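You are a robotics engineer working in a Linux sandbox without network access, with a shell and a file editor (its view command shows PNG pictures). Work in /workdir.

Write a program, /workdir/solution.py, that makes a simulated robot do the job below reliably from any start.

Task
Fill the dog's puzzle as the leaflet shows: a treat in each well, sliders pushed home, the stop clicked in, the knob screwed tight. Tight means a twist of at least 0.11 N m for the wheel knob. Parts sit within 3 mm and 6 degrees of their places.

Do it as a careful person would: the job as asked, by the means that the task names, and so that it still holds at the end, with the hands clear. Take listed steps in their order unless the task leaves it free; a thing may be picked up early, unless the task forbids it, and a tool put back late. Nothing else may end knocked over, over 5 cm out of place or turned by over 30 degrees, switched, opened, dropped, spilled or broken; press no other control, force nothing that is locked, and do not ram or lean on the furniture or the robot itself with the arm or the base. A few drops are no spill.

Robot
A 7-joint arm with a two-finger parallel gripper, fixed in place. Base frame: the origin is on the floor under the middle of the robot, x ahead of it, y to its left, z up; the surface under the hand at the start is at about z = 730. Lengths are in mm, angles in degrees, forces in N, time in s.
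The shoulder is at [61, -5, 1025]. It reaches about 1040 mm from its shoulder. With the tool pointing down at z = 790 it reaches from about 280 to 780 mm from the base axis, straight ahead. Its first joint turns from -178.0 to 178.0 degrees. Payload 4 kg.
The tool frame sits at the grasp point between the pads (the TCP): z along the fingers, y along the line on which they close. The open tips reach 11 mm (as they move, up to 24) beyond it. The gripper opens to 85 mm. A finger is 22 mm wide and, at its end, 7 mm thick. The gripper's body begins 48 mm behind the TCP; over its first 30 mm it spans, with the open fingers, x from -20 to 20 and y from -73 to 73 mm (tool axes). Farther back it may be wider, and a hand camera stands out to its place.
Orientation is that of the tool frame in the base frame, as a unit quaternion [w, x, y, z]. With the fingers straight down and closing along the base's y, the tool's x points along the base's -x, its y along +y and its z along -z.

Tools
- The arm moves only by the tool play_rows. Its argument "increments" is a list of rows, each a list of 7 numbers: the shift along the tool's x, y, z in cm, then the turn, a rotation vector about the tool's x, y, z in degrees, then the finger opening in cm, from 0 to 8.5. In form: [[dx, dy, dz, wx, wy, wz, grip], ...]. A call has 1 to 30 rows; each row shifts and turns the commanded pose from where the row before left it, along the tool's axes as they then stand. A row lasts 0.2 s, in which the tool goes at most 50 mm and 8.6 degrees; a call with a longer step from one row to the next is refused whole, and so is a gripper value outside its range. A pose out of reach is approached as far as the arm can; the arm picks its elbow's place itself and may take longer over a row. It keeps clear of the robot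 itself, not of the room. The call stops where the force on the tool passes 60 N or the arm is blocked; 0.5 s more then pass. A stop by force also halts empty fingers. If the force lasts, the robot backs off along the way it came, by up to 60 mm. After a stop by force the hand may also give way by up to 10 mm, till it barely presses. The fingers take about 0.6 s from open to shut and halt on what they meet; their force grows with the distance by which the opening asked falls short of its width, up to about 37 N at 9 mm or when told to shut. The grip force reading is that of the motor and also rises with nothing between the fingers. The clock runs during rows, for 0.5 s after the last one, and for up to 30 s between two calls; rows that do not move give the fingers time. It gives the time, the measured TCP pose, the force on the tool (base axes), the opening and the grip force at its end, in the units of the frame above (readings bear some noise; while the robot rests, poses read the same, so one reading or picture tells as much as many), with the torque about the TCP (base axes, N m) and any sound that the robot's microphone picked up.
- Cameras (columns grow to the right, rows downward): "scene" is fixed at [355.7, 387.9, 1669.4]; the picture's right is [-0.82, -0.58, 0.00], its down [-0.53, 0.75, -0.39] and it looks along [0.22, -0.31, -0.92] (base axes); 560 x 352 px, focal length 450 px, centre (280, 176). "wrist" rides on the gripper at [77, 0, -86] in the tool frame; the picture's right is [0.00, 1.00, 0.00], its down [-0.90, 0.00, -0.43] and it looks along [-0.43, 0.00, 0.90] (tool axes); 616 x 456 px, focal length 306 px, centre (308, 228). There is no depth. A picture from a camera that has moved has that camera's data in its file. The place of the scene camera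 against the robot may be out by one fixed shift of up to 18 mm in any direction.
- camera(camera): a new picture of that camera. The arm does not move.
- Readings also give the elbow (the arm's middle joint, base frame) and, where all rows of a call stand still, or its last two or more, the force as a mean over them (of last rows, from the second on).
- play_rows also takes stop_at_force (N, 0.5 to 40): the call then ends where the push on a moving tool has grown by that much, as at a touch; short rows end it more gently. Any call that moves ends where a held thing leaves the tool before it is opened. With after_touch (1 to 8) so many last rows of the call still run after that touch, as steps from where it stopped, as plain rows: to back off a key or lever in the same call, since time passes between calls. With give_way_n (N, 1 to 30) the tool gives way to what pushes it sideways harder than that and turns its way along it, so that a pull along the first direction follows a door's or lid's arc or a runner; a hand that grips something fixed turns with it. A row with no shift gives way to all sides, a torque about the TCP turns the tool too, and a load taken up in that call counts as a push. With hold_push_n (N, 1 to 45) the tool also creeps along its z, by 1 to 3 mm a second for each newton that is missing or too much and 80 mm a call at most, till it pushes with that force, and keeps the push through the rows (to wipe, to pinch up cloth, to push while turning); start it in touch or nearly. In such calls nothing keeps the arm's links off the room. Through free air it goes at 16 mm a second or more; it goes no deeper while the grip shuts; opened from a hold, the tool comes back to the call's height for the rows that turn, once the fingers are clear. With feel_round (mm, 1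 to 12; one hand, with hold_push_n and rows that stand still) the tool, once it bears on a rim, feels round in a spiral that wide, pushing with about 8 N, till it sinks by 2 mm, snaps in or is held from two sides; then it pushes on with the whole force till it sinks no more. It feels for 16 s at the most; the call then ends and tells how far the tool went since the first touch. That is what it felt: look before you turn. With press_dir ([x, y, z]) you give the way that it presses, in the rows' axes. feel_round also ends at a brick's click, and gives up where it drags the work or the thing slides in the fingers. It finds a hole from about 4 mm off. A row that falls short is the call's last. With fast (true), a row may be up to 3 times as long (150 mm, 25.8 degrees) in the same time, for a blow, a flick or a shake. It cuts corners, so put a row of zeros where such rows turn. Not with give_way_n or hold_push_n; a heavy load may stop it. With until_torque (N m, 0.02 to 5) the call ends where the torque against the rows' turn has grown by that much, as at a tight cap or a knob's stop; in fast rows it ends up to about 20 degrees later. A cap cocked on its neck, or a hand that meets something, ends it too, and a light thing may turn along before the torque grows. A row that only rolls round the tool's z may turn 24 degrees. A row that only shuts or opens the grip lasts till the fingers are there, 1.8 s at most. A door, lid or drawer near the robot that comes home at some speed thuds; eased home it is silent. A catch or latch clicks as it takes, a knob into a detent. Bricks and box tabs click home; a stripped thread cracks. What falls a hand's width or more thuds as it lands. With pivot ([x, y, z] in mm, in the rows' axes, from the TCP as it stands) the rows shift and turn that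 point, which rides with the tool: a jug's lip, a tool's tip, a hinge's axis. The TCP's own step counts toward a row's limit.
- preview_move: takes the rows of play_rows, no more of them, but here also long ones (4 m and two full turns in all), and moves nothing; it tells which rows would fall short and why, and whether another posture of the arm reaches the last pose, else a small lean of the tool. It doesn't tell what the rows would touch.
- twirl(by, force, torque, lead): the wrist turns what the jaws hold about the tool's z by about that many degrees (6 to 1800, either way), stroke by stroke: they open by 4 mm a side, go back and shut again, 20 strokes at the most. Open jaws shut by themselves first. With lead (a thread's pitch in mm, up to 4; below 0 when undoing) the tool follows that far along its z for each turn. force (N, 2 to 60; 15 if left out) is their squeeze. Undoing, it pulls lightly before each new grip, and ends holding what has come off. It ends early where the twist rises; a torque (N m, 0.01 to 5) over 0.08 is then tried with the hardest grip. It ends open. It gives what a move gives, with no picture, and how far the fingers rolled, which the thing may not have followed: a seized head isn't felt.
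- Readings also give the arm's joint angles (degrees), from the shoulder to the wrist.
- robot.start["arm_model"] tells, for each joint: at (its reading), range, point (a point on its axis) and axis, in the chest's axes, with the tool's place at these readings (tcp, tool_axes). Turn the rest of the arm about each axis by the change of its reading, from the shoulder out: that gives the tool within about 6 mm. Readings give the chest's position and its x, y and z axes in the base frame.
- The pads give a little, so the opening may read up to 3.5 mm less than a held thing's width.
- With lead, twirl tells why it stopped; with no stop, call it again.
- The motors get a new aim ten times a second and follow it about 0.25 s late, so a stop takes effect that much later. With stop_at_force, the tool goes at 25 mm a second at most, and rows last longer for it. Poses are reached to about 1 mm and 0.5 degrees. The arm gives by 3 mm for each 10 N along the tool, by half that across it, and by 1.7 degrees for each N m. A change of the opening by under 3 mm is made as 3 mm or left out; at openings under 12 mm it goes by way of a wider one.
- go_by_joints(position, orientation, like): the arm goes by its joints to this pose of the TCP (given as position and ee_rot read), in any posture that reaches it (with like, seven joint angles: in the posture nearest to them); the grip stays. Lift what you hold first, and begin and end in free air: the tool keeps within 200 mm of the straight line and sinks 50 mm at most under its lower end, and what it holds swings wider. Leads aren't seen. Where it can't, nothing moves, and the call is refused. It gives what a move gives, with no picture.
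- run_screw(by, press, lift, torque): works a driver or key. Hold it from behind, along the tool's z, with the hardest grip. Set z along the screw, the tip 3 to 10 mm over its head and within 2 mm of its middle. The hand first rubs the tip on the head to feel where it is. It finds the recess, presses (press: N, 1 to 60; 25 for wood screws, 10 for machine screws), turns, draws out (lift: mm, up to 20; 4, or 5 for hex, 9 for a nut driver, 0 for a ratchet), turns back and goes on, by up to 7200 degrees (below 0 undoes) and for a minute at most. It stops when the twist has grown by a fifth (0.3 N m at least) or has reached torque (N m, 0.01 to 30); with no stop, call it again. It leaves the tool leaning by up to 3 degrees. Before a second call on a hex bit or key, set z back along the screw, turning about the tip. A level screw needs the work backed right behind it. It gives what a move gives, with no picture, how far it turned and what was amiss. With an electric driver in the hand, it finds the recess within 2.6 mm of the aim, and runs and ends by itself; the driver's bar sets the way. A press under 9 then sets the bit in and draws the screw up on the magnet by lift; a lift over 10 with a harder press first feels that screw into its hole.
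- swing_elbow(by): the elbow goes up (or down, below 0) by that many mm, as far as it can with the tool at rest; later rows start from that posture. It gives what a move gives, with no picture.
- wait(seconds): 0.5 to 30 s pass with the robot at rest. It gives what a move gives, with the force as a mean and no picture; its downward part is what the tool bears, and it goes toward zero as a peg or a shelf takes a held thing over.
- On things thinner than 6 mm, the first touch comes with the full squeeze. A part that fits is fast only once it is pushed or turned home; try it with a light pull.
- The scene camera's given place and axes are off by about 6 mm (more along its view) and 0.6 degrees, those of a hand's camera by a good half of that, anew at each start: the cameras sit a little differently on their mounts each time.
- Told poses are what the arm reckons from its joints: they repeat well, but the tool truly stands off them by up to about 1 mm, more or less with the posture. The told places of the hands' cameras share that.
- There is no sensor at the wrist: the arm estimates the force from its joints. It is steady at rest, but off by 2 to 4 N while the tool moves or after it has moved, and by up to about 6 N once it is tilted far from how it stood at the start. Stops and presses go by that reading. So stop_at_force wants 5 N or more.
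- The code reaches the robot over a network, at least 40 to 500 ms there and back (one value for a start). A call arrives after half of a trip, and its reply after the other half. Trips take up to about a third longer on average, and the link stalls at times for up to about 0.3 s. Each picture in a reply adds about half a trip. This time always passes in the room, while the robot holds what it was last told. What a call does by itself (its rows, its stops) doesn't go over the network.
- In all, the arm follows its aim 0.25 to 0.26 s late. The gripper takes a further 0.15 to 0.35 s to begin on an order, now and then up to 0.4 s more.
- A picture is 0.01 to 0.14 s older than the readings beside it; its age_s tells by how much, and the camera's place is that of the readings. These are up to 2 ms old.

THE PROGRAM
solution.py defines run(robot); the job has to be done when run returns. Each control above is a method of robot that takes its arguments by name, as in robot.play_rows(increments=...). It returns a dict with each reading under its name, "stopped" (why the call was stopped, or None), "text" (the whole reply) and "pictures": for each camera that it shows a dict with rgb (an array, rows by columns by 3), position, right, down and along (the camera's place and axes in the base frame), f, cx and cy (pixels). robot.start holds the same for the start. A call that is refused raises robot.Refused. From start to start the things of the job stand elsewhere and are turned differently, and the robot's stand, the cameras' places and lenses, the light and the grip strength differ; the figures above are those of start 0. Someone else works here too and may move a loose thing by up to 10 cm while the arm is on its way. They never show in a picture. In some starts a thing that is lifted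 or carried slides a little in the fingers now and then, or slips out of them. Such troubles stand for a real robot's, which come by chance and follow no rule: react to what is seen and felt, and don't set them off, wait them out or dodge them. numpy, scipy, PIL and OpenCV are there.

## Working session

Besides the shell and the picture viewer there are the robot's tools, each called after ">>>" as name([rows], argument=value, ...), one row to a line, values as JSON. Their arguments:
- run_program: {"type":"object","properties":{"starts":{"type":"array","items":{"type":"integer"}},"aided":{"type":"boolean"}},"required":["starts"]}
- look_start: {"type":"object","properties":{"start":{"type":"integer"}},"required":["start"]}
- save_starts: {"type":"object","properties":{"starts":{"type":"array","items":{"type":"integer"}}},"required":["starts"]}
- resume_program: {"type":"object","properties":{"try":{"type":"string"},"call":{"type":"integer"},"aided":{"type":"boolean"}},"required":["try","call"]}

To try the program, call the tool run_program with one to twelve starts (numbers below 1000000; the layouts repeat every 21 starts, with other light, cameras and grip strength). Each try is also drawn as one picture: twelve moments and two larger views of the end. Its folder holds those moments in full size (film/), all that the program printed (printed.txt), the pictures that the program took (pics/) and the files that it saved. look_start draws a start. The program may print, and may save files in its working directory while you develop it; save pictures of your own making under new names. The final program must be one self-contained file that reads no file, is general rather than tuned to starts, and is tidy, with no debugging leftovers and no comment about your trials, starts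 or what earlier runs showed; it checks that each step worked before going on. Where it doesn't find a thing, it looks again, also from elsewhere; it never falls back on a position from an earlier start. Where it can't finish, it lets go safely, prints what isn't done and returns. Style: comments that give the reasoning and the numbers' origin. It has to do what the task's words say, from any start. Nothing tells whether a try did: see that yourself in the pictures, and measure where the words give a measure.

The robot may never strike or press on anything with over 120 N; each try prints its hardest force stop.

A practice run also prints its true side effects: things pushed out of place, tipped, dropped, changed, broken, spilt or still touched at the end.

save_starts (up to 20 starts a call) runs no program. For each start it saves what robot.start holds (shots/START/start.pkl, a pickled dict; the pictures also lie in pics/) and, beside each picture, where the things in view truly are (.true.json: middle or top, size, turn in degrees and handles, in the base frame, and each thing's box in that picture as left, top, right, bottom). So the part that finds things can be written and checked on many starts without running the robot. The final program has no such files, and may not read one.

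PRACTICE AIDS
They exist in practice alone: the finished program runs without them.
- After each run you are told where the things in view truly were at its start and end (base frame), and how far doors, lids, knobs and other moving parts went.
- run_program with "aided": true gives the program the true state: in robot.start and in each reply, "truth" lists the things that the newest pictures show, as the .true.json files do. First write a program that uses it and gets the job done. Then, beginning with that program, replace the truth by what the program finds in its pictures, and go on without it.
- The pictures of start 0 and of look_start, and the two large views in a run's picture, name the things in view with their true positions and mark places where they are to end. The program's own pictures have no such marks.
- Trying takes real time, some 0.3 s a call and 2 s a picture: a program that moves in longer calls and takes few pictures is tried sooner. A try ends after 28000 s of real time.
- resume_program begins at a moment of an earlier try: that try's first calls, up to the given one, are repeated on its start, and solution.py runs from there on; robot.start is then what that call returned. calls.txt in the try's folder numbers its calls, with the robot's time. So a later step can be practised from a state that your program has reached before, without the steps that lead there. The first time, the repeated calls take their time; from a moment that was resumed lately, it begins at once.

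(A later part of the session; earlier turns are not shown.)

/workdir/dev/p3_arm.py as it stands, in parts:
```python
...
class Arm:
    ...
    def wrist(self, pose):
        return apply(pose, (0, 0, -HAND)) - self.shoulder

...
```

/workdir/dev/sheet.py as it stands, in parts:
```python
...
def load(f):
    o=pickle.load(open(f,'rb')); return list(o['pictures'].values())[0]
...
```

```bash
cd /workdir && cat dev/p2_vision.py
```

```text
# ---------------------------------------------------------------------------------- vision

def tip_reach(gap):
    """How far the finger tips stand beyond the TCP: they swing on 57 mm links, from 11 to 24 mm."""
    return np.sqrt(57.0 ** 2 - (gap / 2 - 5.3) ** 2) - 32.6


class Eye:
    """What is known of the wrist camera: where it sits on the hand, and how far off that is."""

    def __init__(self):
        self.mounts = []
        self.error = np.eye(4)      # its true pose in its told frame, found by calibration

    def mount(self):
        """The told place on the hand, averaged: the arm creeps between reading and picture."""
        mean = np.mean(self.mounts, axis=0)
        mean[:3, :3] = Rotation.from_matrix(mean[:3, :3]).as_matrix()
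        return mean


class View:
    """One picture with its camera, white-balanced on the grey table."""

    def __init__(self, picture, eye=None, tool=None, gap=None):
        self.eye = eye or Eye()
        self.told = frame(picture["position"])
        self.told[:3, :3] = Rotation.from_matrix(
            np.c_[picture["right"], picture["down"], picture["along"]]).as_matrix()
        self.focal = picture["f"]
        self.centre = np.array([picture["cx"], picture["cy"]]) - 0.5
        rgb = picture["rgb"].astype(np.float32)
        self.size = np.array(rgb.shape[1::-1])
        self.clear = np.ones(rgb.shape[:2], np.uint8)
        if tool is not None:
            self.eye.mounts.append(inverse(tool) @ self.told)
            self.tool = self.told @ inverse(self.eye.mount())
            self.mask_fingers(gap)
        top = rgb.max(2)
        grey = rgb[(top - rgb.min(2) < 0.28 * top) & (top > 60) & (top < 235) & (self.clear > 0)]
        if len(grey) > 5000:
            rgb /= np.median(grey / grey.mean(1, keepdims=True), axis=0)
        self.rgb = cv2.GaussianBlur(rgb, (0, 0), 0.7)
        self.hsv = cv2.cvtColor(self.rgb / 255, cv2.COLOR_RGB2HSV)
        red, green, blue = self.rgb.transpose(2, 0, 1)
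        total = red + green + blue + 40     # shares of the total don't change in the shade
        self.tints = {"teal": (green + blue) / 2 - red, "warm": 300 * (red - blue) / total,
                      "purple": 400 * (blue - green) / total, "light": 100 * np.log(total)}

    @property
    def camera(self):
        return self.told @ self.eye.error

    def project(self, points):
        local = apply(inverse(self.camera), points)
        return self.focal * local[..., :2] / np.maximum(local[..., 2:], 1.0) + self.centre

    def on_level(self, pixel, z):
        """Where the ray through a pixel meets the level z; None if it runs too flat."""
        ray = self.camera[:3, :3] @ np.r_[(np.asarray(pixel) - self.centre) / self.focal, 1]
        if ray[2] > -0.3 * np.linalg.norm(ray):
            return None
        return self.camera[:3, 3] + ray * (z - self.camera[2, 3]) / ray[2]

    def scale(self, point):
        """Pixels to a millimetre at a point."""
        return self.focal / max(apply(inverse(self.camera), point)[2], 1.0)

    def mask_fingers(self, gap):
        """Strikes out the pads, their backs and the links, each as a box a little too large."""
        half, tip = gap / 2, tip_reach(gap)
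        for side in (-1, 1):
            for x, inner, outer, low, high in ((11.5, half, half + 8, tip, tip - 40),
                                               (9, half + 5, half + 17, tip - 2, tip - 40),
                                               (20, half, half + 22, tip - 36, -70),
                                               (10, half + 5, 75, tip - 36, -70)):
                box = [(sx * x, side * y, z) for sx in (-1, 1) for y in (inner, outer)
                       for z in (low, high)]
                pixels = self.project(apply(self.tool, box))
                cv2.fillConvexPoly(self.clear, cv2.convexHull(np.int32(np.round(pixels))), 0)
        self.clear = cv2.erode(self.clear, np.ones((5, 5), np.uint8))

    def sample(self, image, pixels, outside=np.nan):
        pixels = np.float32(pixels if pixels.ndim == 3 else pixels[None])
        return cv2.remap(image, pixels[..., 0], pixels[..., 1], cv2.INTER_LINEAR,
                         borderValue=(outside,) * 3)

    def shows(self, pixels):
        return self.sample(self.clear, pixels, 0)[0] > 0

    def coloured(self, hue, saturation=0.23):
        within = (self.hsv[..., 0] - hue[0]) % 360 < hue[1] - hue[0]
        return within & (self.hsv[..., 1] > saturation) & (self.hsv[..., 2] > 0.08) & (self.clear > 0)

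    def mask(self, kind):
        """The pixels in a part's colour. White is what is clearly lighter than its surroundings."""
        if kind.hue:
            return self.coloured(kind.hue)
        value = self.hsv[..., 2]
        small = cv2.resize(np.uint8(np.clip(value * 200, 0, 255)), None, fx=0.125, fy=0.125,
                           interpolation=cv2.INTER_AREA)
        around = cv2.resize(cv2.medianBlur(small, 19), tuple(self.size)) / 200
        return (value > 1.17 * around) & (self.hsv[..., 1] < 0.2) & (self.clear > 0)


class Contour:
    """The outline of a convex solid in a picture, sampled every 2.5 px."""

    def __init__(self, view, pose, corners):
        pixels = view.project(apply(pose, corners))
        order = cv2.convexHull(pixels.astype(np.float32), returnPoints=False)[:, 0]
        corners, self.polygon = corners[order], pixels[order]
        sides = np.roll(self.polygon, -1, 0) - self.polygon
        lengths = np.maximum(np.linalg.norm(sides, axis=1), 1e-9)
        self.side_normals = np.c_[sides[:, 1], -sides[:, 0]] / lengths[:, None]
        ends = np.cumsum(lengths)
        count = int(np.clip(ends[-1] / 2.5, 24, 200))
        at = (np.arange(count) + 0.5) * ends[-1] / count
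        side = np.searchsorted(ends, at)
        share = (1 - (ends[side] - at) / lengths[side])[:, None]
        self.points = corners[side] * (1 - share) + np.roll(corners, -1, 0)[side] * share
        self.pixels = self.polygon[side] + sides[side] * share
        self.normals = self.side_normals[side]

    def outside(self, pixels):
        """How many pixels outside the outline these lie; below 0 inside."""
        return ((pixels[:, None] - self.polygon) * self.side_normals).sum(2).max(1)


@dataclass
class Matches:
    """Model points and the edges that were found for them in one view."""
    view: View
    points: np.ndarray
    normals: np.ndarray
    edges: np.ndarray
    sought: int

    def errors(self, pose):
        return ((self.view.project(apply(pose, self.points)) - self.edges) * self.normals).sum(1)

    def score(self, pose):
        """The share of the outline in view that lies on an edge; scraps of an outline count as 0.

        Blur lets the light table eat into dark sides, so edges may lie a little farther inside.
        """
        close = abs(self.errors(pose) - 0.35) < 1.4
        return float(close.sum() / self.sought) if self.sought >= 16 else 0.0


def match(view, shape, pose, reach):
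    """Seeks the steepest fall of the shape's tint within `reach` px across its outline."""
    points, normals = shape.outline(view, pose)
    pixels = view.project(apply(pose, points))
    seen = view.shows(pixels)
    points, normals, pixels = points[seen], normals[seen], pixels[seen]
    if not seen.any():
        return Matches(view, points, normals, pixels, 0)
    steps = np.arange(-np.ceil(reach) - 1, np.ceil(reach) + 1.1, 0.5)
    lines = pixels[:, None] + steps[None, :, None] * normals[:, None]
    values = view.sample(view.tints[shape.tint], lines)
    falls = np.nan_to_num(values[:, :-2] - values[:, 2:]) * view.sample(view.clear, lines, 0)[:, 1:-1]
    if shape.tint == "light":       # white in the shade can be darker than the table
        falls = np.maximum(falls, -0.6 * falls)
    steps = steps[1:-1]
    best = np.argmax(falls[:, 1:-1] / (1 + (steps[1:-1] / reach) ** 2), axis=1) + 1
    before, peak, after = (falls[np.arange(len(best)), best + k] for k in (-1, 0, 1))
    shift = np.clip(0.25 * (before - after) / np.minimum(before - 2 * peak + after, -1e-6), -0.5, 0.5)
    found = peak > 5                # grain alone gives falls of about 2 a pixel
    edges = pixels + (steps[best] + shift)[:, None] * normals
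    return Matches(view, points[found], normals[found], edges[found], len(points))


def adjust(matches, pose, moved, slack, axes, softness, eye=None):
    """Gauss-Newton steps that lay the model on its edges, with Cauchy weights against strays.

    `slack` says how far the pose may plausibly shift along and turn about `axes` (0 holds it),
    and `moved` keeps how much of that is used up. With `eye`, the camera's error is fitted too.
    """
    scales = np.r_[slack[:3], np.radians(slack[3:]), [5.0] * 3, [0.015] * 3][:len(moved)]
    for _ in range(4):
        normal, pull = np.eye(len(moved)), -moved
        for m in matches:
            camera = m.view.camera
            world = apply(pose, m.points)
            local = apply(inverse(camera), world)
            slope = np.c_[m.normals, -(m.normals * local[:, :2]).sum(1) / local[:, 2]]
            slope *= m.view.focal / local[:, 2:]
            push = slope @ camera[:3, :3].T
            rows = np.c_[push @ axes, np.cross(world - pose[:3, 3], push) @ axes,
                         -slope, -np.cross(local, slope)][:, :len(moved)] * scales
            errors = m.errors(pose)
            weights = 1 / (softness ** 2 + errors ** 2)
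            normal += rows.T @ (rows * weights[:, None])
            pull = pull - rows.T @ (errors * weights)
        step = np.linalg.solve(normal, pull)
        moved += step
        step = step * scales
        pose = pose.copy()
        pose[:3, :3] = Rotation.from_rotvec(axes @ step[3:6]).as_matrix() @ pose[:3, :3]
        pose[:3, 3] += axes @ step[:3]
        if eye:
            eye.error = eye.error @ frame(step[6:9], turn=np.degrees(step[9:]))
    return pose


def fit(view, shape, pose, slack, reach, axes=np.eye(3)):
    """Refines a pose that is off by up to `reach` mm. Gives the pose and its score."""
    moved = np.zeros(6)
    reach = max(reach * view.scale(pose[:3, 3]), 3.0)
    for pixels in (reach, 0.6 * reach, max(0.3 * reach, 2.5), 2.0, 2.0):
        matches = match(view, shape, pose, pixels)
        pose = adjust([matches], pose, moved, np.array(slack, float), axes, max(0.5, pixels / 4))
    return pose, matches.score(pose)


def fit_board(view, pose, reach):
    return fit(view, BOARD, pose, (20, 20, 1, 0.05, 0.05, 10), reach)


def find_board(view, level):
    """The board anywhere in a view, by matching its plan at all headings. Gives pose and score."""
    teal = view.coloured((165, 200), 0.2)
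    middle = view.on_level(view.centre, level)
    if teal.sum() < 1500 or middle is None:
        return None, 0.0
    tint = view.tints["teal"]
    top = teal & (tint > 0.45 * np.percentile(tint[teal], 80))      # not the shaded sides and wells
    covered = ~teal & (view.hsv[..., 1] > 0.3)                      # by a part, perhaps
    evidence = np.float32(np.where(top, 1, np.where(covered, 0, -1)) * view.clear)
    cell = 5.0
    steps = np.arange(-600, 600.1, cell)
    grid = np.stack([*np.meshgrid(steps, steps), np.zeros((len(steps),) * 2)], -1) + middle
    plan = view.sample(evidence, view.project(grid), 0)
    best = (-np.inf,)
    for yaw in range(0, 360, 4):
        template = BOARD.template(yaw, cell)
        _, value, _, (column, row) = cv2.minMaxLoc(cv2.matchTemplate(plan, template, cv2.TM_CCORR))
        best = max(best, (value, yaw, row + len(template) // 2, column + len(template) // 2))
    _, yaw, row, column = best
    loose = (20, 20, 5, 0.5, 0.5, 10)       # the camera may not be calibrated yet
    return max((fit(view, BOARD, frame(grid[row, column], yaw + flip), loose, 12) for flip in (0, 180)),
               key=lambda found: found[1])


def calibrate(sightings, eye):
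    """Finds the camera's mounting error from (view, board pose) pairs with the hand turned about.

    Gives the board's pose and the score of each view.
    """
    matches = [match(view, BOARD, pose, 2.0) for view, pose in sightings]
    board, moved = frame(sightings[-1][1][:3, 3], yaw_of(sightings[-1][1])), np.zeros(12)
    board[2, 3] = TABLE_Z + BOARD_HEIGHT
    slack = np.array([30, 30, 0.1, 0, 0, 10])
    for softness in (10, 4, 1.5, 0.5):
        board = adjust(matches, board, moved, slack, np.eye(3), softness, eye)
    for _ in range(2):
        matches = [match(view, BOARD, board, 2.0) for view, _ in sightings]
        board = adjust(matches, board, moved, slack, np.eye(3), 0.5, eye)
    return board, [m.score(board) for m in matches]


def silhouette(view, kind, pose):
    area = np.zeros(view.clear.shape, np.uint8)
    for value, solids in ((1, kind.solids), (0, kind.window)):
        for solid in solids:
            pixels = np.int32(np.round(view.project(apply(pose, solid))))
            cv2.fillConvexPoly(area, cv2.convexHull(pixels), value)
    return (area & view.clear) > 0


def fit_upright(view, kind, pose, reach, mask):
    """Fits a part that stands on a known level; it has to be of its colour, too."""
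    pose, score = fit(view, kind, pose, (20, 20, 0, 0, 0, 30 if kind.period else 0), reach)
    inside = mask[silhouette(view, kind, pose)]
    filled = inside.size and inside.mean() > (0.6 if kind.hue else 0.3)
    return Part(kind, pose, score if filled else 0.0)


def blobs(view, kind, mask, level):
    """The places of the patches in `mask` that are about as large as such a part."""
    _, _, stats, centres = cv2.connectedComponentsWithStats(np.uint8(mask), connectivity=4)
    for area, centre in zip(stats[1:, cv2.CC_STAT_AREA], centres[1:]):
        # Of the white peg, only the head may stand out from the table.
        for height in [kind.corners[:, 2].mean()] + [kind.height] * (kind.hue is None):
            point = view.on_level(centre, level + height) if area > 30 else None
            if point is not None:
                pose = frame((*point[:2], level))
                if 0.25 < area / max(silhouette(view, kind, pose).sum(), 1) < 1.9:
                    yield pose


def find_upright(view, kind, level):
    """All parts of a kind that stand on a level in this view."""
    mask, parts = view.mask(kind), []
    for pose in blobs(view, kind, mask, level):
        starts = [pose @ frame(yaw=yaw) for yaw in np.arange(0, kind.period or 1, 30)]
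        if kind.window:             # only the heading with the least yellow in the window
            starts = [max(starts, key=lambda start: mask[silhouette(view, kind, start)].sum())]
        reach = np.clip(0.3 * kind.radius, 4, 10)
        parts += [fit_upright(view, kind, start, reach, mask) for start in starts]
    return distinct([part for part in parts if part.score > 0.65])


def distinct(parts):
    """The best fit at each place, best first."""
    kept = []
    for part in sorted(parts, key=lambda found: -found.score):
        if all(apart(part.pose, other.pose) > part.kind.radius for other in kept):
            kept.append(part)
    return kept
```

```bash
cd /workdir && cat dev/p3_arm.py && cat dev/e1.py && cat dev/tv.py
```

```text
# ---------------------------------------------------------------------------------- the arm

UPPER_ARM, FOREARM, HAND = 420.8, 314.5, 309.5      # from robot.start["arm_model"]
REACH = 720.0           # shoulder to wrist: 15 mm short of a stretched arm
ROLL_LIMIT = 168.0      # the last joint ends at 175
DOWN = frame(turn=(0, 180, 0))


def hand_pose(position, yaw, lean=0.0):
    """Fingers down. The camera looks toward `yaw`; a lean tips the hand that way, camera up."""
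    return frame(position, yaw, (0, lean, 0)) @ DOWN


def lean_of(pose):
    return float(np.degrees(np.arcsin(-pose[2, 0])))


class Arm:
    """Moves the hand along straight lines and keeps track of the pose it was last told."""

    def __init__(self, robot):
        self.robot = robot
        self.eye = Eye()
        points = np.array(robot.start["arm_model"]["point"])
        self.shoulder = np.array(robot.start["chest position"]) + (*points[0, :2], points[1, 2])
        self.note(robot.start)
        self.aim = self.pose
        self.gap = min(self.width, 85.0)

    def note(self, reply):
        self.reply = reply
        self.pose = frame(reply["position"])
        self.pose[:3, :3] = Rotation.from_quat(np.roll(reply["ee_rot"], -1)).as_matrix()
        self.width = reply["grip_width"]
        self.force = np.array(reply["contact_force"])
        extra = [l for l in reply["text"].split("\n") if l.split(":")[0] not in ("time", "position", "ee_rot", "contact_force", "torque", "grip_width", "finger_force", "joint angles", "elbow", "chest position", "chest axes", "joints allow a turn about the tool's z of")]  # DBG
        self.calls = getattr(self, "calls", -1) + 1  # DBG
        print(f"    #{self.calls} t{reply['time']} {reply['position']} y{yaw_of(self.pose):.1f} l{lean_of(self.pose):.1f} F{reply['contact_force']} Tz{reply['torque'][2]} w{self.width} {reply['finger_force']} J3 {reply['joint angles'][2]} J7 {reply['joint angles'][6]}", reply["stopped"] or "", *extra)  # DBG

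    def look(self):
        picture = self.robot.camera(camera="wrist")["pictures"]["wrist"]
        self.calls += 1  # DBG
        print(f"    #{self.calls} picture")  # DBG
        return View(picture, self.eye, self.pose, self.width)

    def wrist(self, pose):
        return apply(pose, (0, 0, -HAND)) - self.shoulder

    def bearing(self, position):
        return float(np.degrees(np.arctan2(position[1] - self.shoulder[1],
                                           position[0] - self.shoulder[0])))

    def roll(self, pose):
        """The last joint's angle with the elbow up: 0 with the camera on the hand's far side."""
        return wrapped(yaw_of(pose) - self.bearing(pose[:3, 3]) - 180)

    def reaches(self, pose, spare=0.0):
        return (250 < np.linalg.norm(self.wrist(pose)) < REACH - spare
                and abs(self.roll(pose)) < ROLL_LIMIT)

    def eased(self, pose):
        """The same pose, with the hand tipped toward the robot as far as it takes to reach it."""
        across = apply(frame(yaw=self.bearing(pose[:3, 3])), (0, -1, 0))
        for angle in np.arange(0, 50, 0.5):
            tipped = frame(turn=across * angle) @ pose
            tipped[:3, 3] = pose[:3, 3]
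            if np.linalg.norm(self.wrist(tipped)) <= REACH:
                break
        return tipped

    def way(self, start, goal):
        """Poses along a straight line, rolling the way round that the last joint allows."""
        rolls = self.roll(start), self.roll(goal)
        count = int(max(np.linalg.norm(goal[:3, 3] - start[:3, 3]) / 38,
                        abs(rolls[1] - rolls[0]) / 7, abs(lean_of(goal) - lean_of(start)) / 7)) + 1
        poses = []
        for share in np.arange(1, count + 1) / count:
            position = start[:3, 3] * (1 - share) + goal[:3, 3] * share
            yaw = rolls[0] * (1 - share) + rolls[1] * share + self.bearing(position) + 180
            poses.append(hand_pose(position, yaw, lean_of(start) * (1 - share) + lean_of(goal) * share))
        return poses

    def move(self, *poses, gap=None, step=40.0, rest=0, **options):
        """Goes through the poses. Gives why it was stopped, or None.

        Rows add to the pose last told, not to the one measured, which joint friction keeps about
        half a millimetre off; so the told pose is carried along here.
        """
        self.gap = self.gap if gap is None else float(np.clip(gap, 0, 85))
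        rows, last = [], self.aim
        for pose in poses:
            shift = pose[:3, 3] - last[:3, 3]
            turn = Rotation.from_matrix(last[:3, :3].T @ pose[:3, :3]).as_rotvec(degrees=True)
            count = int(max(np.linalg.norm(shift) / step, np.linalg.norm(turn) / 8.4)) + 1
            for index in range(count):
                axes = (last @ frame(turn=turn * index / count))[:3, :3]
                rows.append([*(shift @ axes / count / 10), *(turn / count), self.gap / 10])
            last = pose
        rows += [[0.0] * 6 + [self.gap / 10]] * rest
        for first in range(0, len(rows), 30):
            self.note(self.robot.play_rows(increments=np.array(rows[first:first + 30]).tolist(),
                                           **options))
            if self.reply["stopped"]:
                break
        lag = inverse(last) @ self.pose
        on_course = (np.linalg.norm(lag[:3, 3]) < 3.5 and np.trace(lag[:3, :3]) > 2.999
                     and not self.reply["stopped"] and "hold_push_n" not in options)
        self.aim = last if on_course else self.pose
        return self.reply["stopped"]

    def grip(self, gap):
        self.move(gap=gap, rest=1)

    def jump(self, goal):
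        """Goes by the joints to a fingers-down pose, in the posture with the elbow straight up."""
        wrist = self.wrist(goal)
        span = np.linalg.norm(wrist)
        at_shoulder = np.arccos((UPPER_ARM ** 2 + span ** 2 - FOREARM ** 2) / (2 * UPPER_ARM * span))
        elbow = np.arccos((span ** 2 - UPPER_ARM ** 2 - FOREARM ** 2) / (2 * UPPER_ARM * FOREARM))
        lift, elbow = np.degrees([np.arccos(wrist[2] / span) - at_shoulder, elbow])
        like = [self.bearing(goal[:3, 3]), lift, 0, elbow, 0, 180 - lift - elbow, self.roll(goal)]
        self.note(self.robot.go_by_joints(
            position=goal[:3, 3].tolist(), like=[float(angle) for angle in like],
            orientation=np.roll(Rotation.from_matrix(goal[:3, :3]).as_quat(), 1).tolist()))
        self.aim = self.pose if self.reply["stopped"] else goal

def run(robot):
    a=Arm(robot)
    a.jump(hand_pose((450,-100,1000),90))
    a.move(*a.way(a.aim,hand_pose((600,-60,900),180)))
    for x in (760,775,785,795):
        print(x,np.linalg.norm(a.wrist(hand_pose((x,-60,790),180))),robot.preview_move(increments=[[(x-600)/10,0,11,0,0,0,8.5]])['text'])
    a.move(*a.way(a.aim,hand_pose((450,-130,900),90)))
    for g in (85,34,21,0):
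        a.move(hand_pose((450,-130,775),90),gap=g,rest=3)
        print('touch',g,tip_reach(g))
        a.move(hand_pose((450,-130,735),90),stop_at_force=8,step=2)
        a.move(rest=2)
        a.move(raised(a.aim,10)); print('aim',a.aim[:3,3])
        a.move(rest=2)
    a.move(hand_pose((450,-130,756),90))
    print('hold push'); a.move(rest=10,hold_push_n=10); a.move(rest=2)
    print('hold push'); a.move(rest=10,hold_push_n=30); a.move(rest=2)
    a.move(raised(a.aim,20)); print('aim',a.aim[:3,3])
    a.move(hand_pose((450,-130,900),90))
import sys,pickle,json,time; sys.path.insert(0,'dev')
exec(open('dev/p1_model.py').read()+open('dev/p2_vision.py').read())
def toolof(d):
    T=frame(d['position']); q=d['ee_rot']; T[:3,:3]=Rotation.from_quat([*q[1:],q[0]]).as_matrix(); return T
def overlay(view,items,raw=None):
    im=np.clip(view.rgb,0,255).astype(np.uint8).copy(); im[view.clear==0]=im[view.clear==0]//2+np.uint8([60,0,0])
    for shape,pose in items:
        p,n=shape.outline(view,pose)
        for u in view.project(apply(pose,p)):
            if abs(u).max()<1e4: cv2.circle(im,tuple(np.round(u).astype(int)),0,(0,255,0),-1)
    return im
if __name__=='__main__':
    eye=Eye(); S=[]
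    t=time.time()
    for i in [3,12,1,7,16]:
        o=pickle.load(open(f'runs/005_start3/m{i}.pkl','rb')); T=frame(o['tcp']); T[:3,:3]=o['R']
        v=View(o['pictures']['wrist'],eye,T,85); p,s=find_board(v,760); print(p[:3,3].round(1),round(yaw_of(p),1),round(s,2)); S.append((v,p))
    b,sc=calibrate(S,eye); print(b[:3,3],yaw_of(b),sc,eye.error[:3,3],Rotation.from_matrix(eye.error[:3,:3]).as_rotvec()*1000,time.time()-t)
    for i in range(20):
        d=pickle.load(open(f'shots/{i}/start.pkl','rb')); T=json.load(open(f'shots/{i}/pics/000_wrist.true.json'))['things']
        t=time.time(); v=View(d['pictures']['wrist'],Eye(),toolof(d),85); p,s=find_board(v,760)
        tb=[x for x in T if 'board' in x['name']][0]
        out=f"{i} B {s:.2f} "+(f"{(p[:2,3]-tb['centre'][:2]).round()} {wrapped(yaw_of(p)-tb['yaw']):.0f}" if p is not None else '')
        for k in KINDS:
            tr=[x for x in T if x['name'].endswith(k.name)]; F=find_upright(v,k,730); out+=' |'+k.name[-4:]
            for f in F:
                e=[np.linalg.norm(f.pose[:2,3]-x['centre'][:2]) for x in tr]
                if e and min(e)<22:
                    x=tr.pop(int(np.argmin(e))); out+=f' {f.score:.2f}'+(f"y{wrapped(yaw_of(f.pose)-x['yaw'],k.period):.0f}" if k.period else '')
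                else: out+=f' FALSE{f.pose[:2,3].round()}{f.score:.2f}'
            for x in tr:
                if v.shows(v.project(np.array(x['centre'])+ring(k.radius+3))).all(): out+=f" MISS{x['box']}"
        print(out,f'{time.time()-t:.1f}s')
```

View /workdir/start0/pics/000_scene.png

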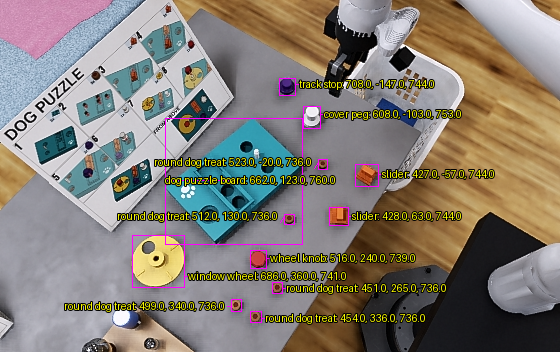

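View /workdir/start0/pics/000_wrist.png

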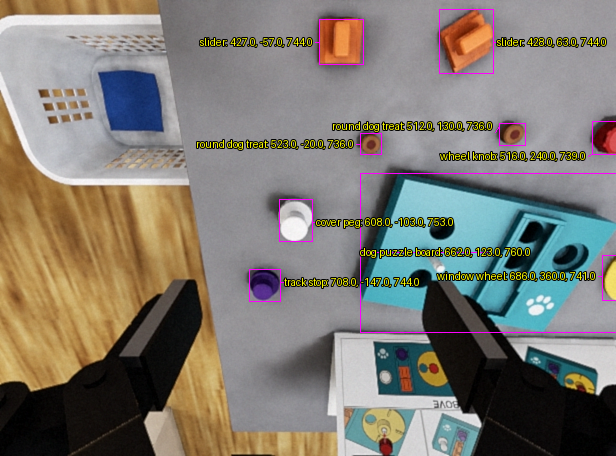

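```bash
cd /workdir && ls v runs/005_start3 runs/005_start3/pics shots/0 shots/0/pics; python3 -c "
import json
d=json.load(open('shots/0/pics/000_scene.true.json'))
for t in d['things']: print(t)
print([k for k in d])
"; nproc; free -g
```

```text
runs/005_start3:
calls.txt
film
film.png
g0.pkl
g12.pkl
g20.pkl
g30.pkl
g40.pkl
g60.pkl
m0.pkl
m1.pkl
m10.pkl
m11.pkl
m12.pkl
m13.pkl
m14.pkl
m15.pkl
m16.pkl
m17.pkl
m2.pkl
m3.pkl
m4.pkl
m5.pkl
m6.pkl
m7.pkl
m8.pkl
m9.pkl
pics
printed.txt
side_knob.pkl
side_peg.pkl
side_post.pkl
side_slider.pkl
side_slider2.pkl
side_stop.pkl
solution.py

runs/005_start3/pics:
000_scene.json
000_scene.png
000_wrist.json
000_wrist.png
002_wrist.json
002_wrist.png
004_wrist.json
004_wrist.png
007_wrist.json
007_wrist.png
011_wrist.json
011_wrist.png
013_wrist.json
013_wrist.png
015_wrist.json
015_wrist.png
019_wrist.json
019_wrist.png
022_wrist.json
022_wrist.png
024_wrist.json
024_wrist.png
028_wrist.json
028_wrist.png
030_wrist.json
030_wrist.png
032_wrist.json
032_wrist.png
036_wrist.json
036_wrist.png
039_wrist.json
039_wrist.png
041_wrist.json
041_wrist.png
045_wrist.json
045_wrist.png
047_wrist.json
047_wrist.png
049_wrist.json
049_wrist.png
074_wrist.json
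074_wrist.png
077_wrist.json
077_wrist.png
079_wrist.json
079_wrist.png
081_wrist.json
081_wrist.png
084_wrist.json
084_wrist.png
086_wrist.json
086_wrist.png
094_wrist.json
094_wrist.png
101_wrist.json
101_wrist.png
109_wrist.json
109_wrist.png
117_wrist.json
117_wrist.png
124_wrist.json
124_wrist.png
131_wrist.json
131_wrist.png

shots/0:
pics
start.pkl

shots/0/pics:
000_scene.json
000_scene.png
000_scene.true.json
000_wrist.json
000_wrist.png
000_wrist.true.json

v:
a.png
b.png
sc0.png
sc1.png
{'name': 'dog puzzle board', 'centre': [662.0, 123.0, 760.0], 'size': [254.0, 164.0, 61.0], 'yaw': 78.0, 'tilt': 0, 'foot_top_z': [730.0, 791.0], 'box': [165, 118, 302, 244]}
{'name': 'round dog treat', 'centre': [499.0, 340.0, 736.0], 'size': [21.0, 20.0, 12.0], 'yaw': -91.0, 'tilt': 0, 'foot_top_z': [730.0, 742.0], 'box': [231, 299, 241, 311]}
{'name': 'round dog treat', 'centre': [512.0, 130.0, 736.0], 'size': [21.0, 20.0, 12.0], 'yaw': 179.0, 'tilt': 0, 'foot_top_z': [730.0, 742.0], 'box': [284, 214, 294, 224]}
{'name': 'round dog treat', 'centre': [523.0, -20.0, 736.0], 'size': [21.0, 20.0, 12.0], 'yaw': 41.0, 'tilt': 0, 'foot_top_z': [730.0, 742.0], 'box': [318, 159, 327, 169]}
{'name': 'round dog treat', 'centre': [451.0, 265.0, 736.0], 'size': [21.0, 20.0, 12.0], 'yaw': 41.0, 'tilt': 0, 'foot_top_z': [730.0, 742.0], 'box': [272, 282, 282, 293]}
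{'name': 'round dog treat', 'centre': [454.0, 336.0, 736.0], 'size': [21.0, 20.0, 12.0], 'yaw': 35.0, 'tilt': 0, 'foot_top_z': [730.0, 742.0], 'box': [250, 311, 261, 322]}
{'name': 'window wheel', 'centre': [686.0, 360.0, 741.0], 'size': [108.0, 105.0, 22.0], 'yaw': -15.0, 'tilt': 0, 'foot_top_z': [730.0, 752.0], 'box': [132, 235, 184, 287]}
{'name': 'slider', 'centre': [427.0, -57.0, 744.0], 'size': [40.0, 36.0, 28.0], 'yaw': 90.0, 'tilt': 0, 'foot_top_z': [730.0, 758.0], 'box': [355, 164, 378, 186]}
{'name': 'slider', 'centre': [428.0, 63.0, 744.0], 'size': [40.0, 36.0, 28.0], 'yaw': 31.0, 'tilt': 0, 'foot_top_z': [730.0, 758.0], 'box': [329, 207, 348, 225]}
{'name': 'cover peg', 'centre': [608.0, -103.0, 753.0], 'size': [40.0, 40.0, 46.0], 'yaw': 71.0, 'tilt': 0, 'foot_top_z': [730.0, 776.0], 'box': [303, 106, 320, 128]}
{'name': 'wheel knob', 'centre': [516.0, 240.0, 739.0], 'size': [32.0, 32.0, 18.0], 'yaw': 70.0, 'tilt': 0, 'foot_top_z': [730.0, 748.0], 'box': [250, 250, 266, 268]}
{'name': 'track stop', 'centre': [708.0, -147.0, 744.0], 'size': [40.0, 39.0, 28.0], 'yaw': 151.0, 'tilt': 0, 'foot_top_z': [730.0, 758.0], 'box': [279, 78, 295, 95]}
['time_s', 'things']
2
               total        used        free      shared  buff/cache   available
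Mem:               3           0           3           0           0           3
Swap:              0           0           0
```

```bash
cd /workdir && ls runs/003_start3/pics runs/004_start3/pics | grep png | tr '\n' ' '; cat dev/sheet.py; python3 - <<'E'
import sys; sys.path.insert(0,'dev')
import cv2,glob,numpy as np
fs=sorted(glob.glob('runs/003_start3/pics/*wrist.png'))+sorted(glob.glob('runs/004_start3/pics/*wrist.png'))
ims=[cv2.resize(cv2.imread(f),None,fx=.4,fy=.4,interpolation=cv2.INTER_AREA) for f in fs]
for im,f in zip(ims,fs): cv2.putText(im,f[5:8]+'/'+f.split('/')[-1][:3],(2,14),0,.5,(0,0,255),1)
while len(ims)%6: ims.append(ims[0]*0)
cv2.imwrite('v/a.png',np.vstack([np.hstack(ims[i:i+6]) for i in range(0,len(ims),6)]))
E
```

```text
000_scene.png 000_wrist.png 005_wrist.png 000_scene.png 000_wrist.png 005_wrist.png 007_wrist.png 010_wrist.png 012_wrist.png 015_wrist.png 017_wrist.png 019_wrist.png 022_wrist.png 024_wrist.png 029_wrist.png 033_wrist.png 037_wrist.png 041_wrist.png 045_wrist.png 050_wrist.png 055_wrist.png 060_wrist.png 065_wrist.png 070_wrist.png 075_wrist.png import sys,pickle,numpy as np,cv2
def load(f):
    o=pickle.load(open(f,'rb')); return list(o['pictures'].values())[0]
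def sheet(ims,cols,out,scale=1):
    ims=[cv2.resize(i,None,fx=scale,fy=scale,interpolation=cv2.INTER_CUBIC) for i in ims]
    while len(ims)%cols: ims.append(ims[0]*0)
    cv2.imwrite(out,np.vstack([np.hstack(ims[k:k+cols]) for k in range(0,len(ims),cols)])[...,::-1])
def proj(pic,P):
    d=np.asarray(P,float)-pic['position']; z=d@pic['along']
    return np.stack([pic['cx']+pic['f']*(d@pic['right'])/z,pic['cy']+pic['f']*(d@pic['down'])/z],-1)
def ortho(pic,c,z,w,h,s):
    xs=(np.arange(int(w*s))/s-w/2); ys=(h/2-np.arange(int(h*s))/s)
    X,Y=np.meshgrid(xs+c[0],ys+c[1]); uv=proj(pic,np.stack([X,Y,X*0+z],-1)).astype(np.float32)-0.5
    return cv2.remap(pic['rgb'],uv[...,0],uv[...,1],cv2.INTER_CUBIC)
def fix(pic,cal):
    from scipy.spatial.transform import Rotation as Rot
    C=np.c_[pic['right'],pic['down'],pic['along']]; q=dict(pic); q['position']=pic['position']+C@cal[:3]
    C=C@Rot.from_rotvec(np.array(cal[3:])/1000).as_matrix(); q['right'],q['down'],q['along']=C.T; return q
```

View /workdir/v/a.png

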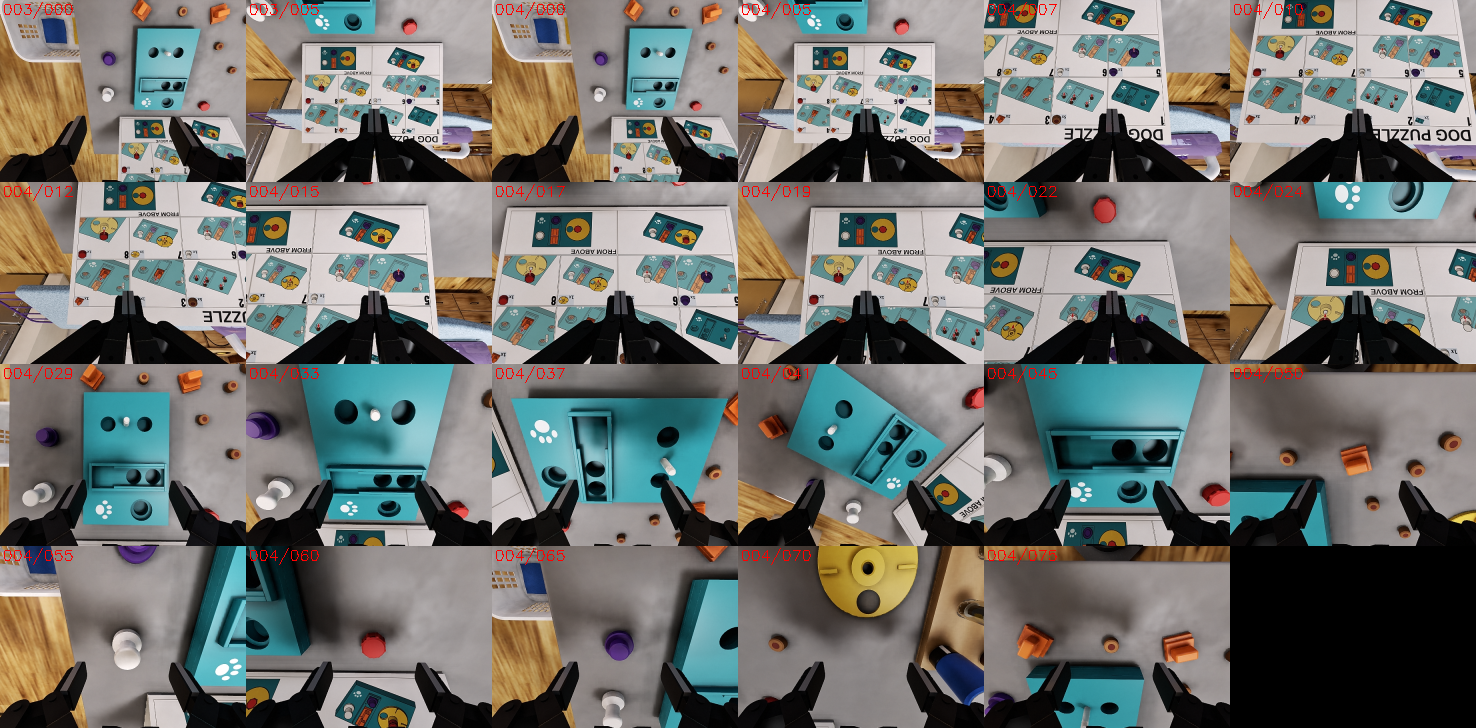

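```bash
cd /workdir && python3 - <<'E'
import sys; sys.path.insert(0,'dev')
import cv2,numpy as np
from sheet import *
a=cv2.imread('runs/004_start3/pics/010_wrist.png')[::-1,::-1][130:456]
a=cv2.resize(a,None,fx=2,fy=2,interpolation=cv2.INTER_CUBIC)
b=load('runs/005_start3/side_post.pkl')['rgb'][...,::-1]
c=cv2.imread('runs/004_start3/pics/045_wrist.png')
cv2.imwrite('v/a.png',np.vstack([a,np.hstack([b,c])]))
E
```

```text
(no output)
```

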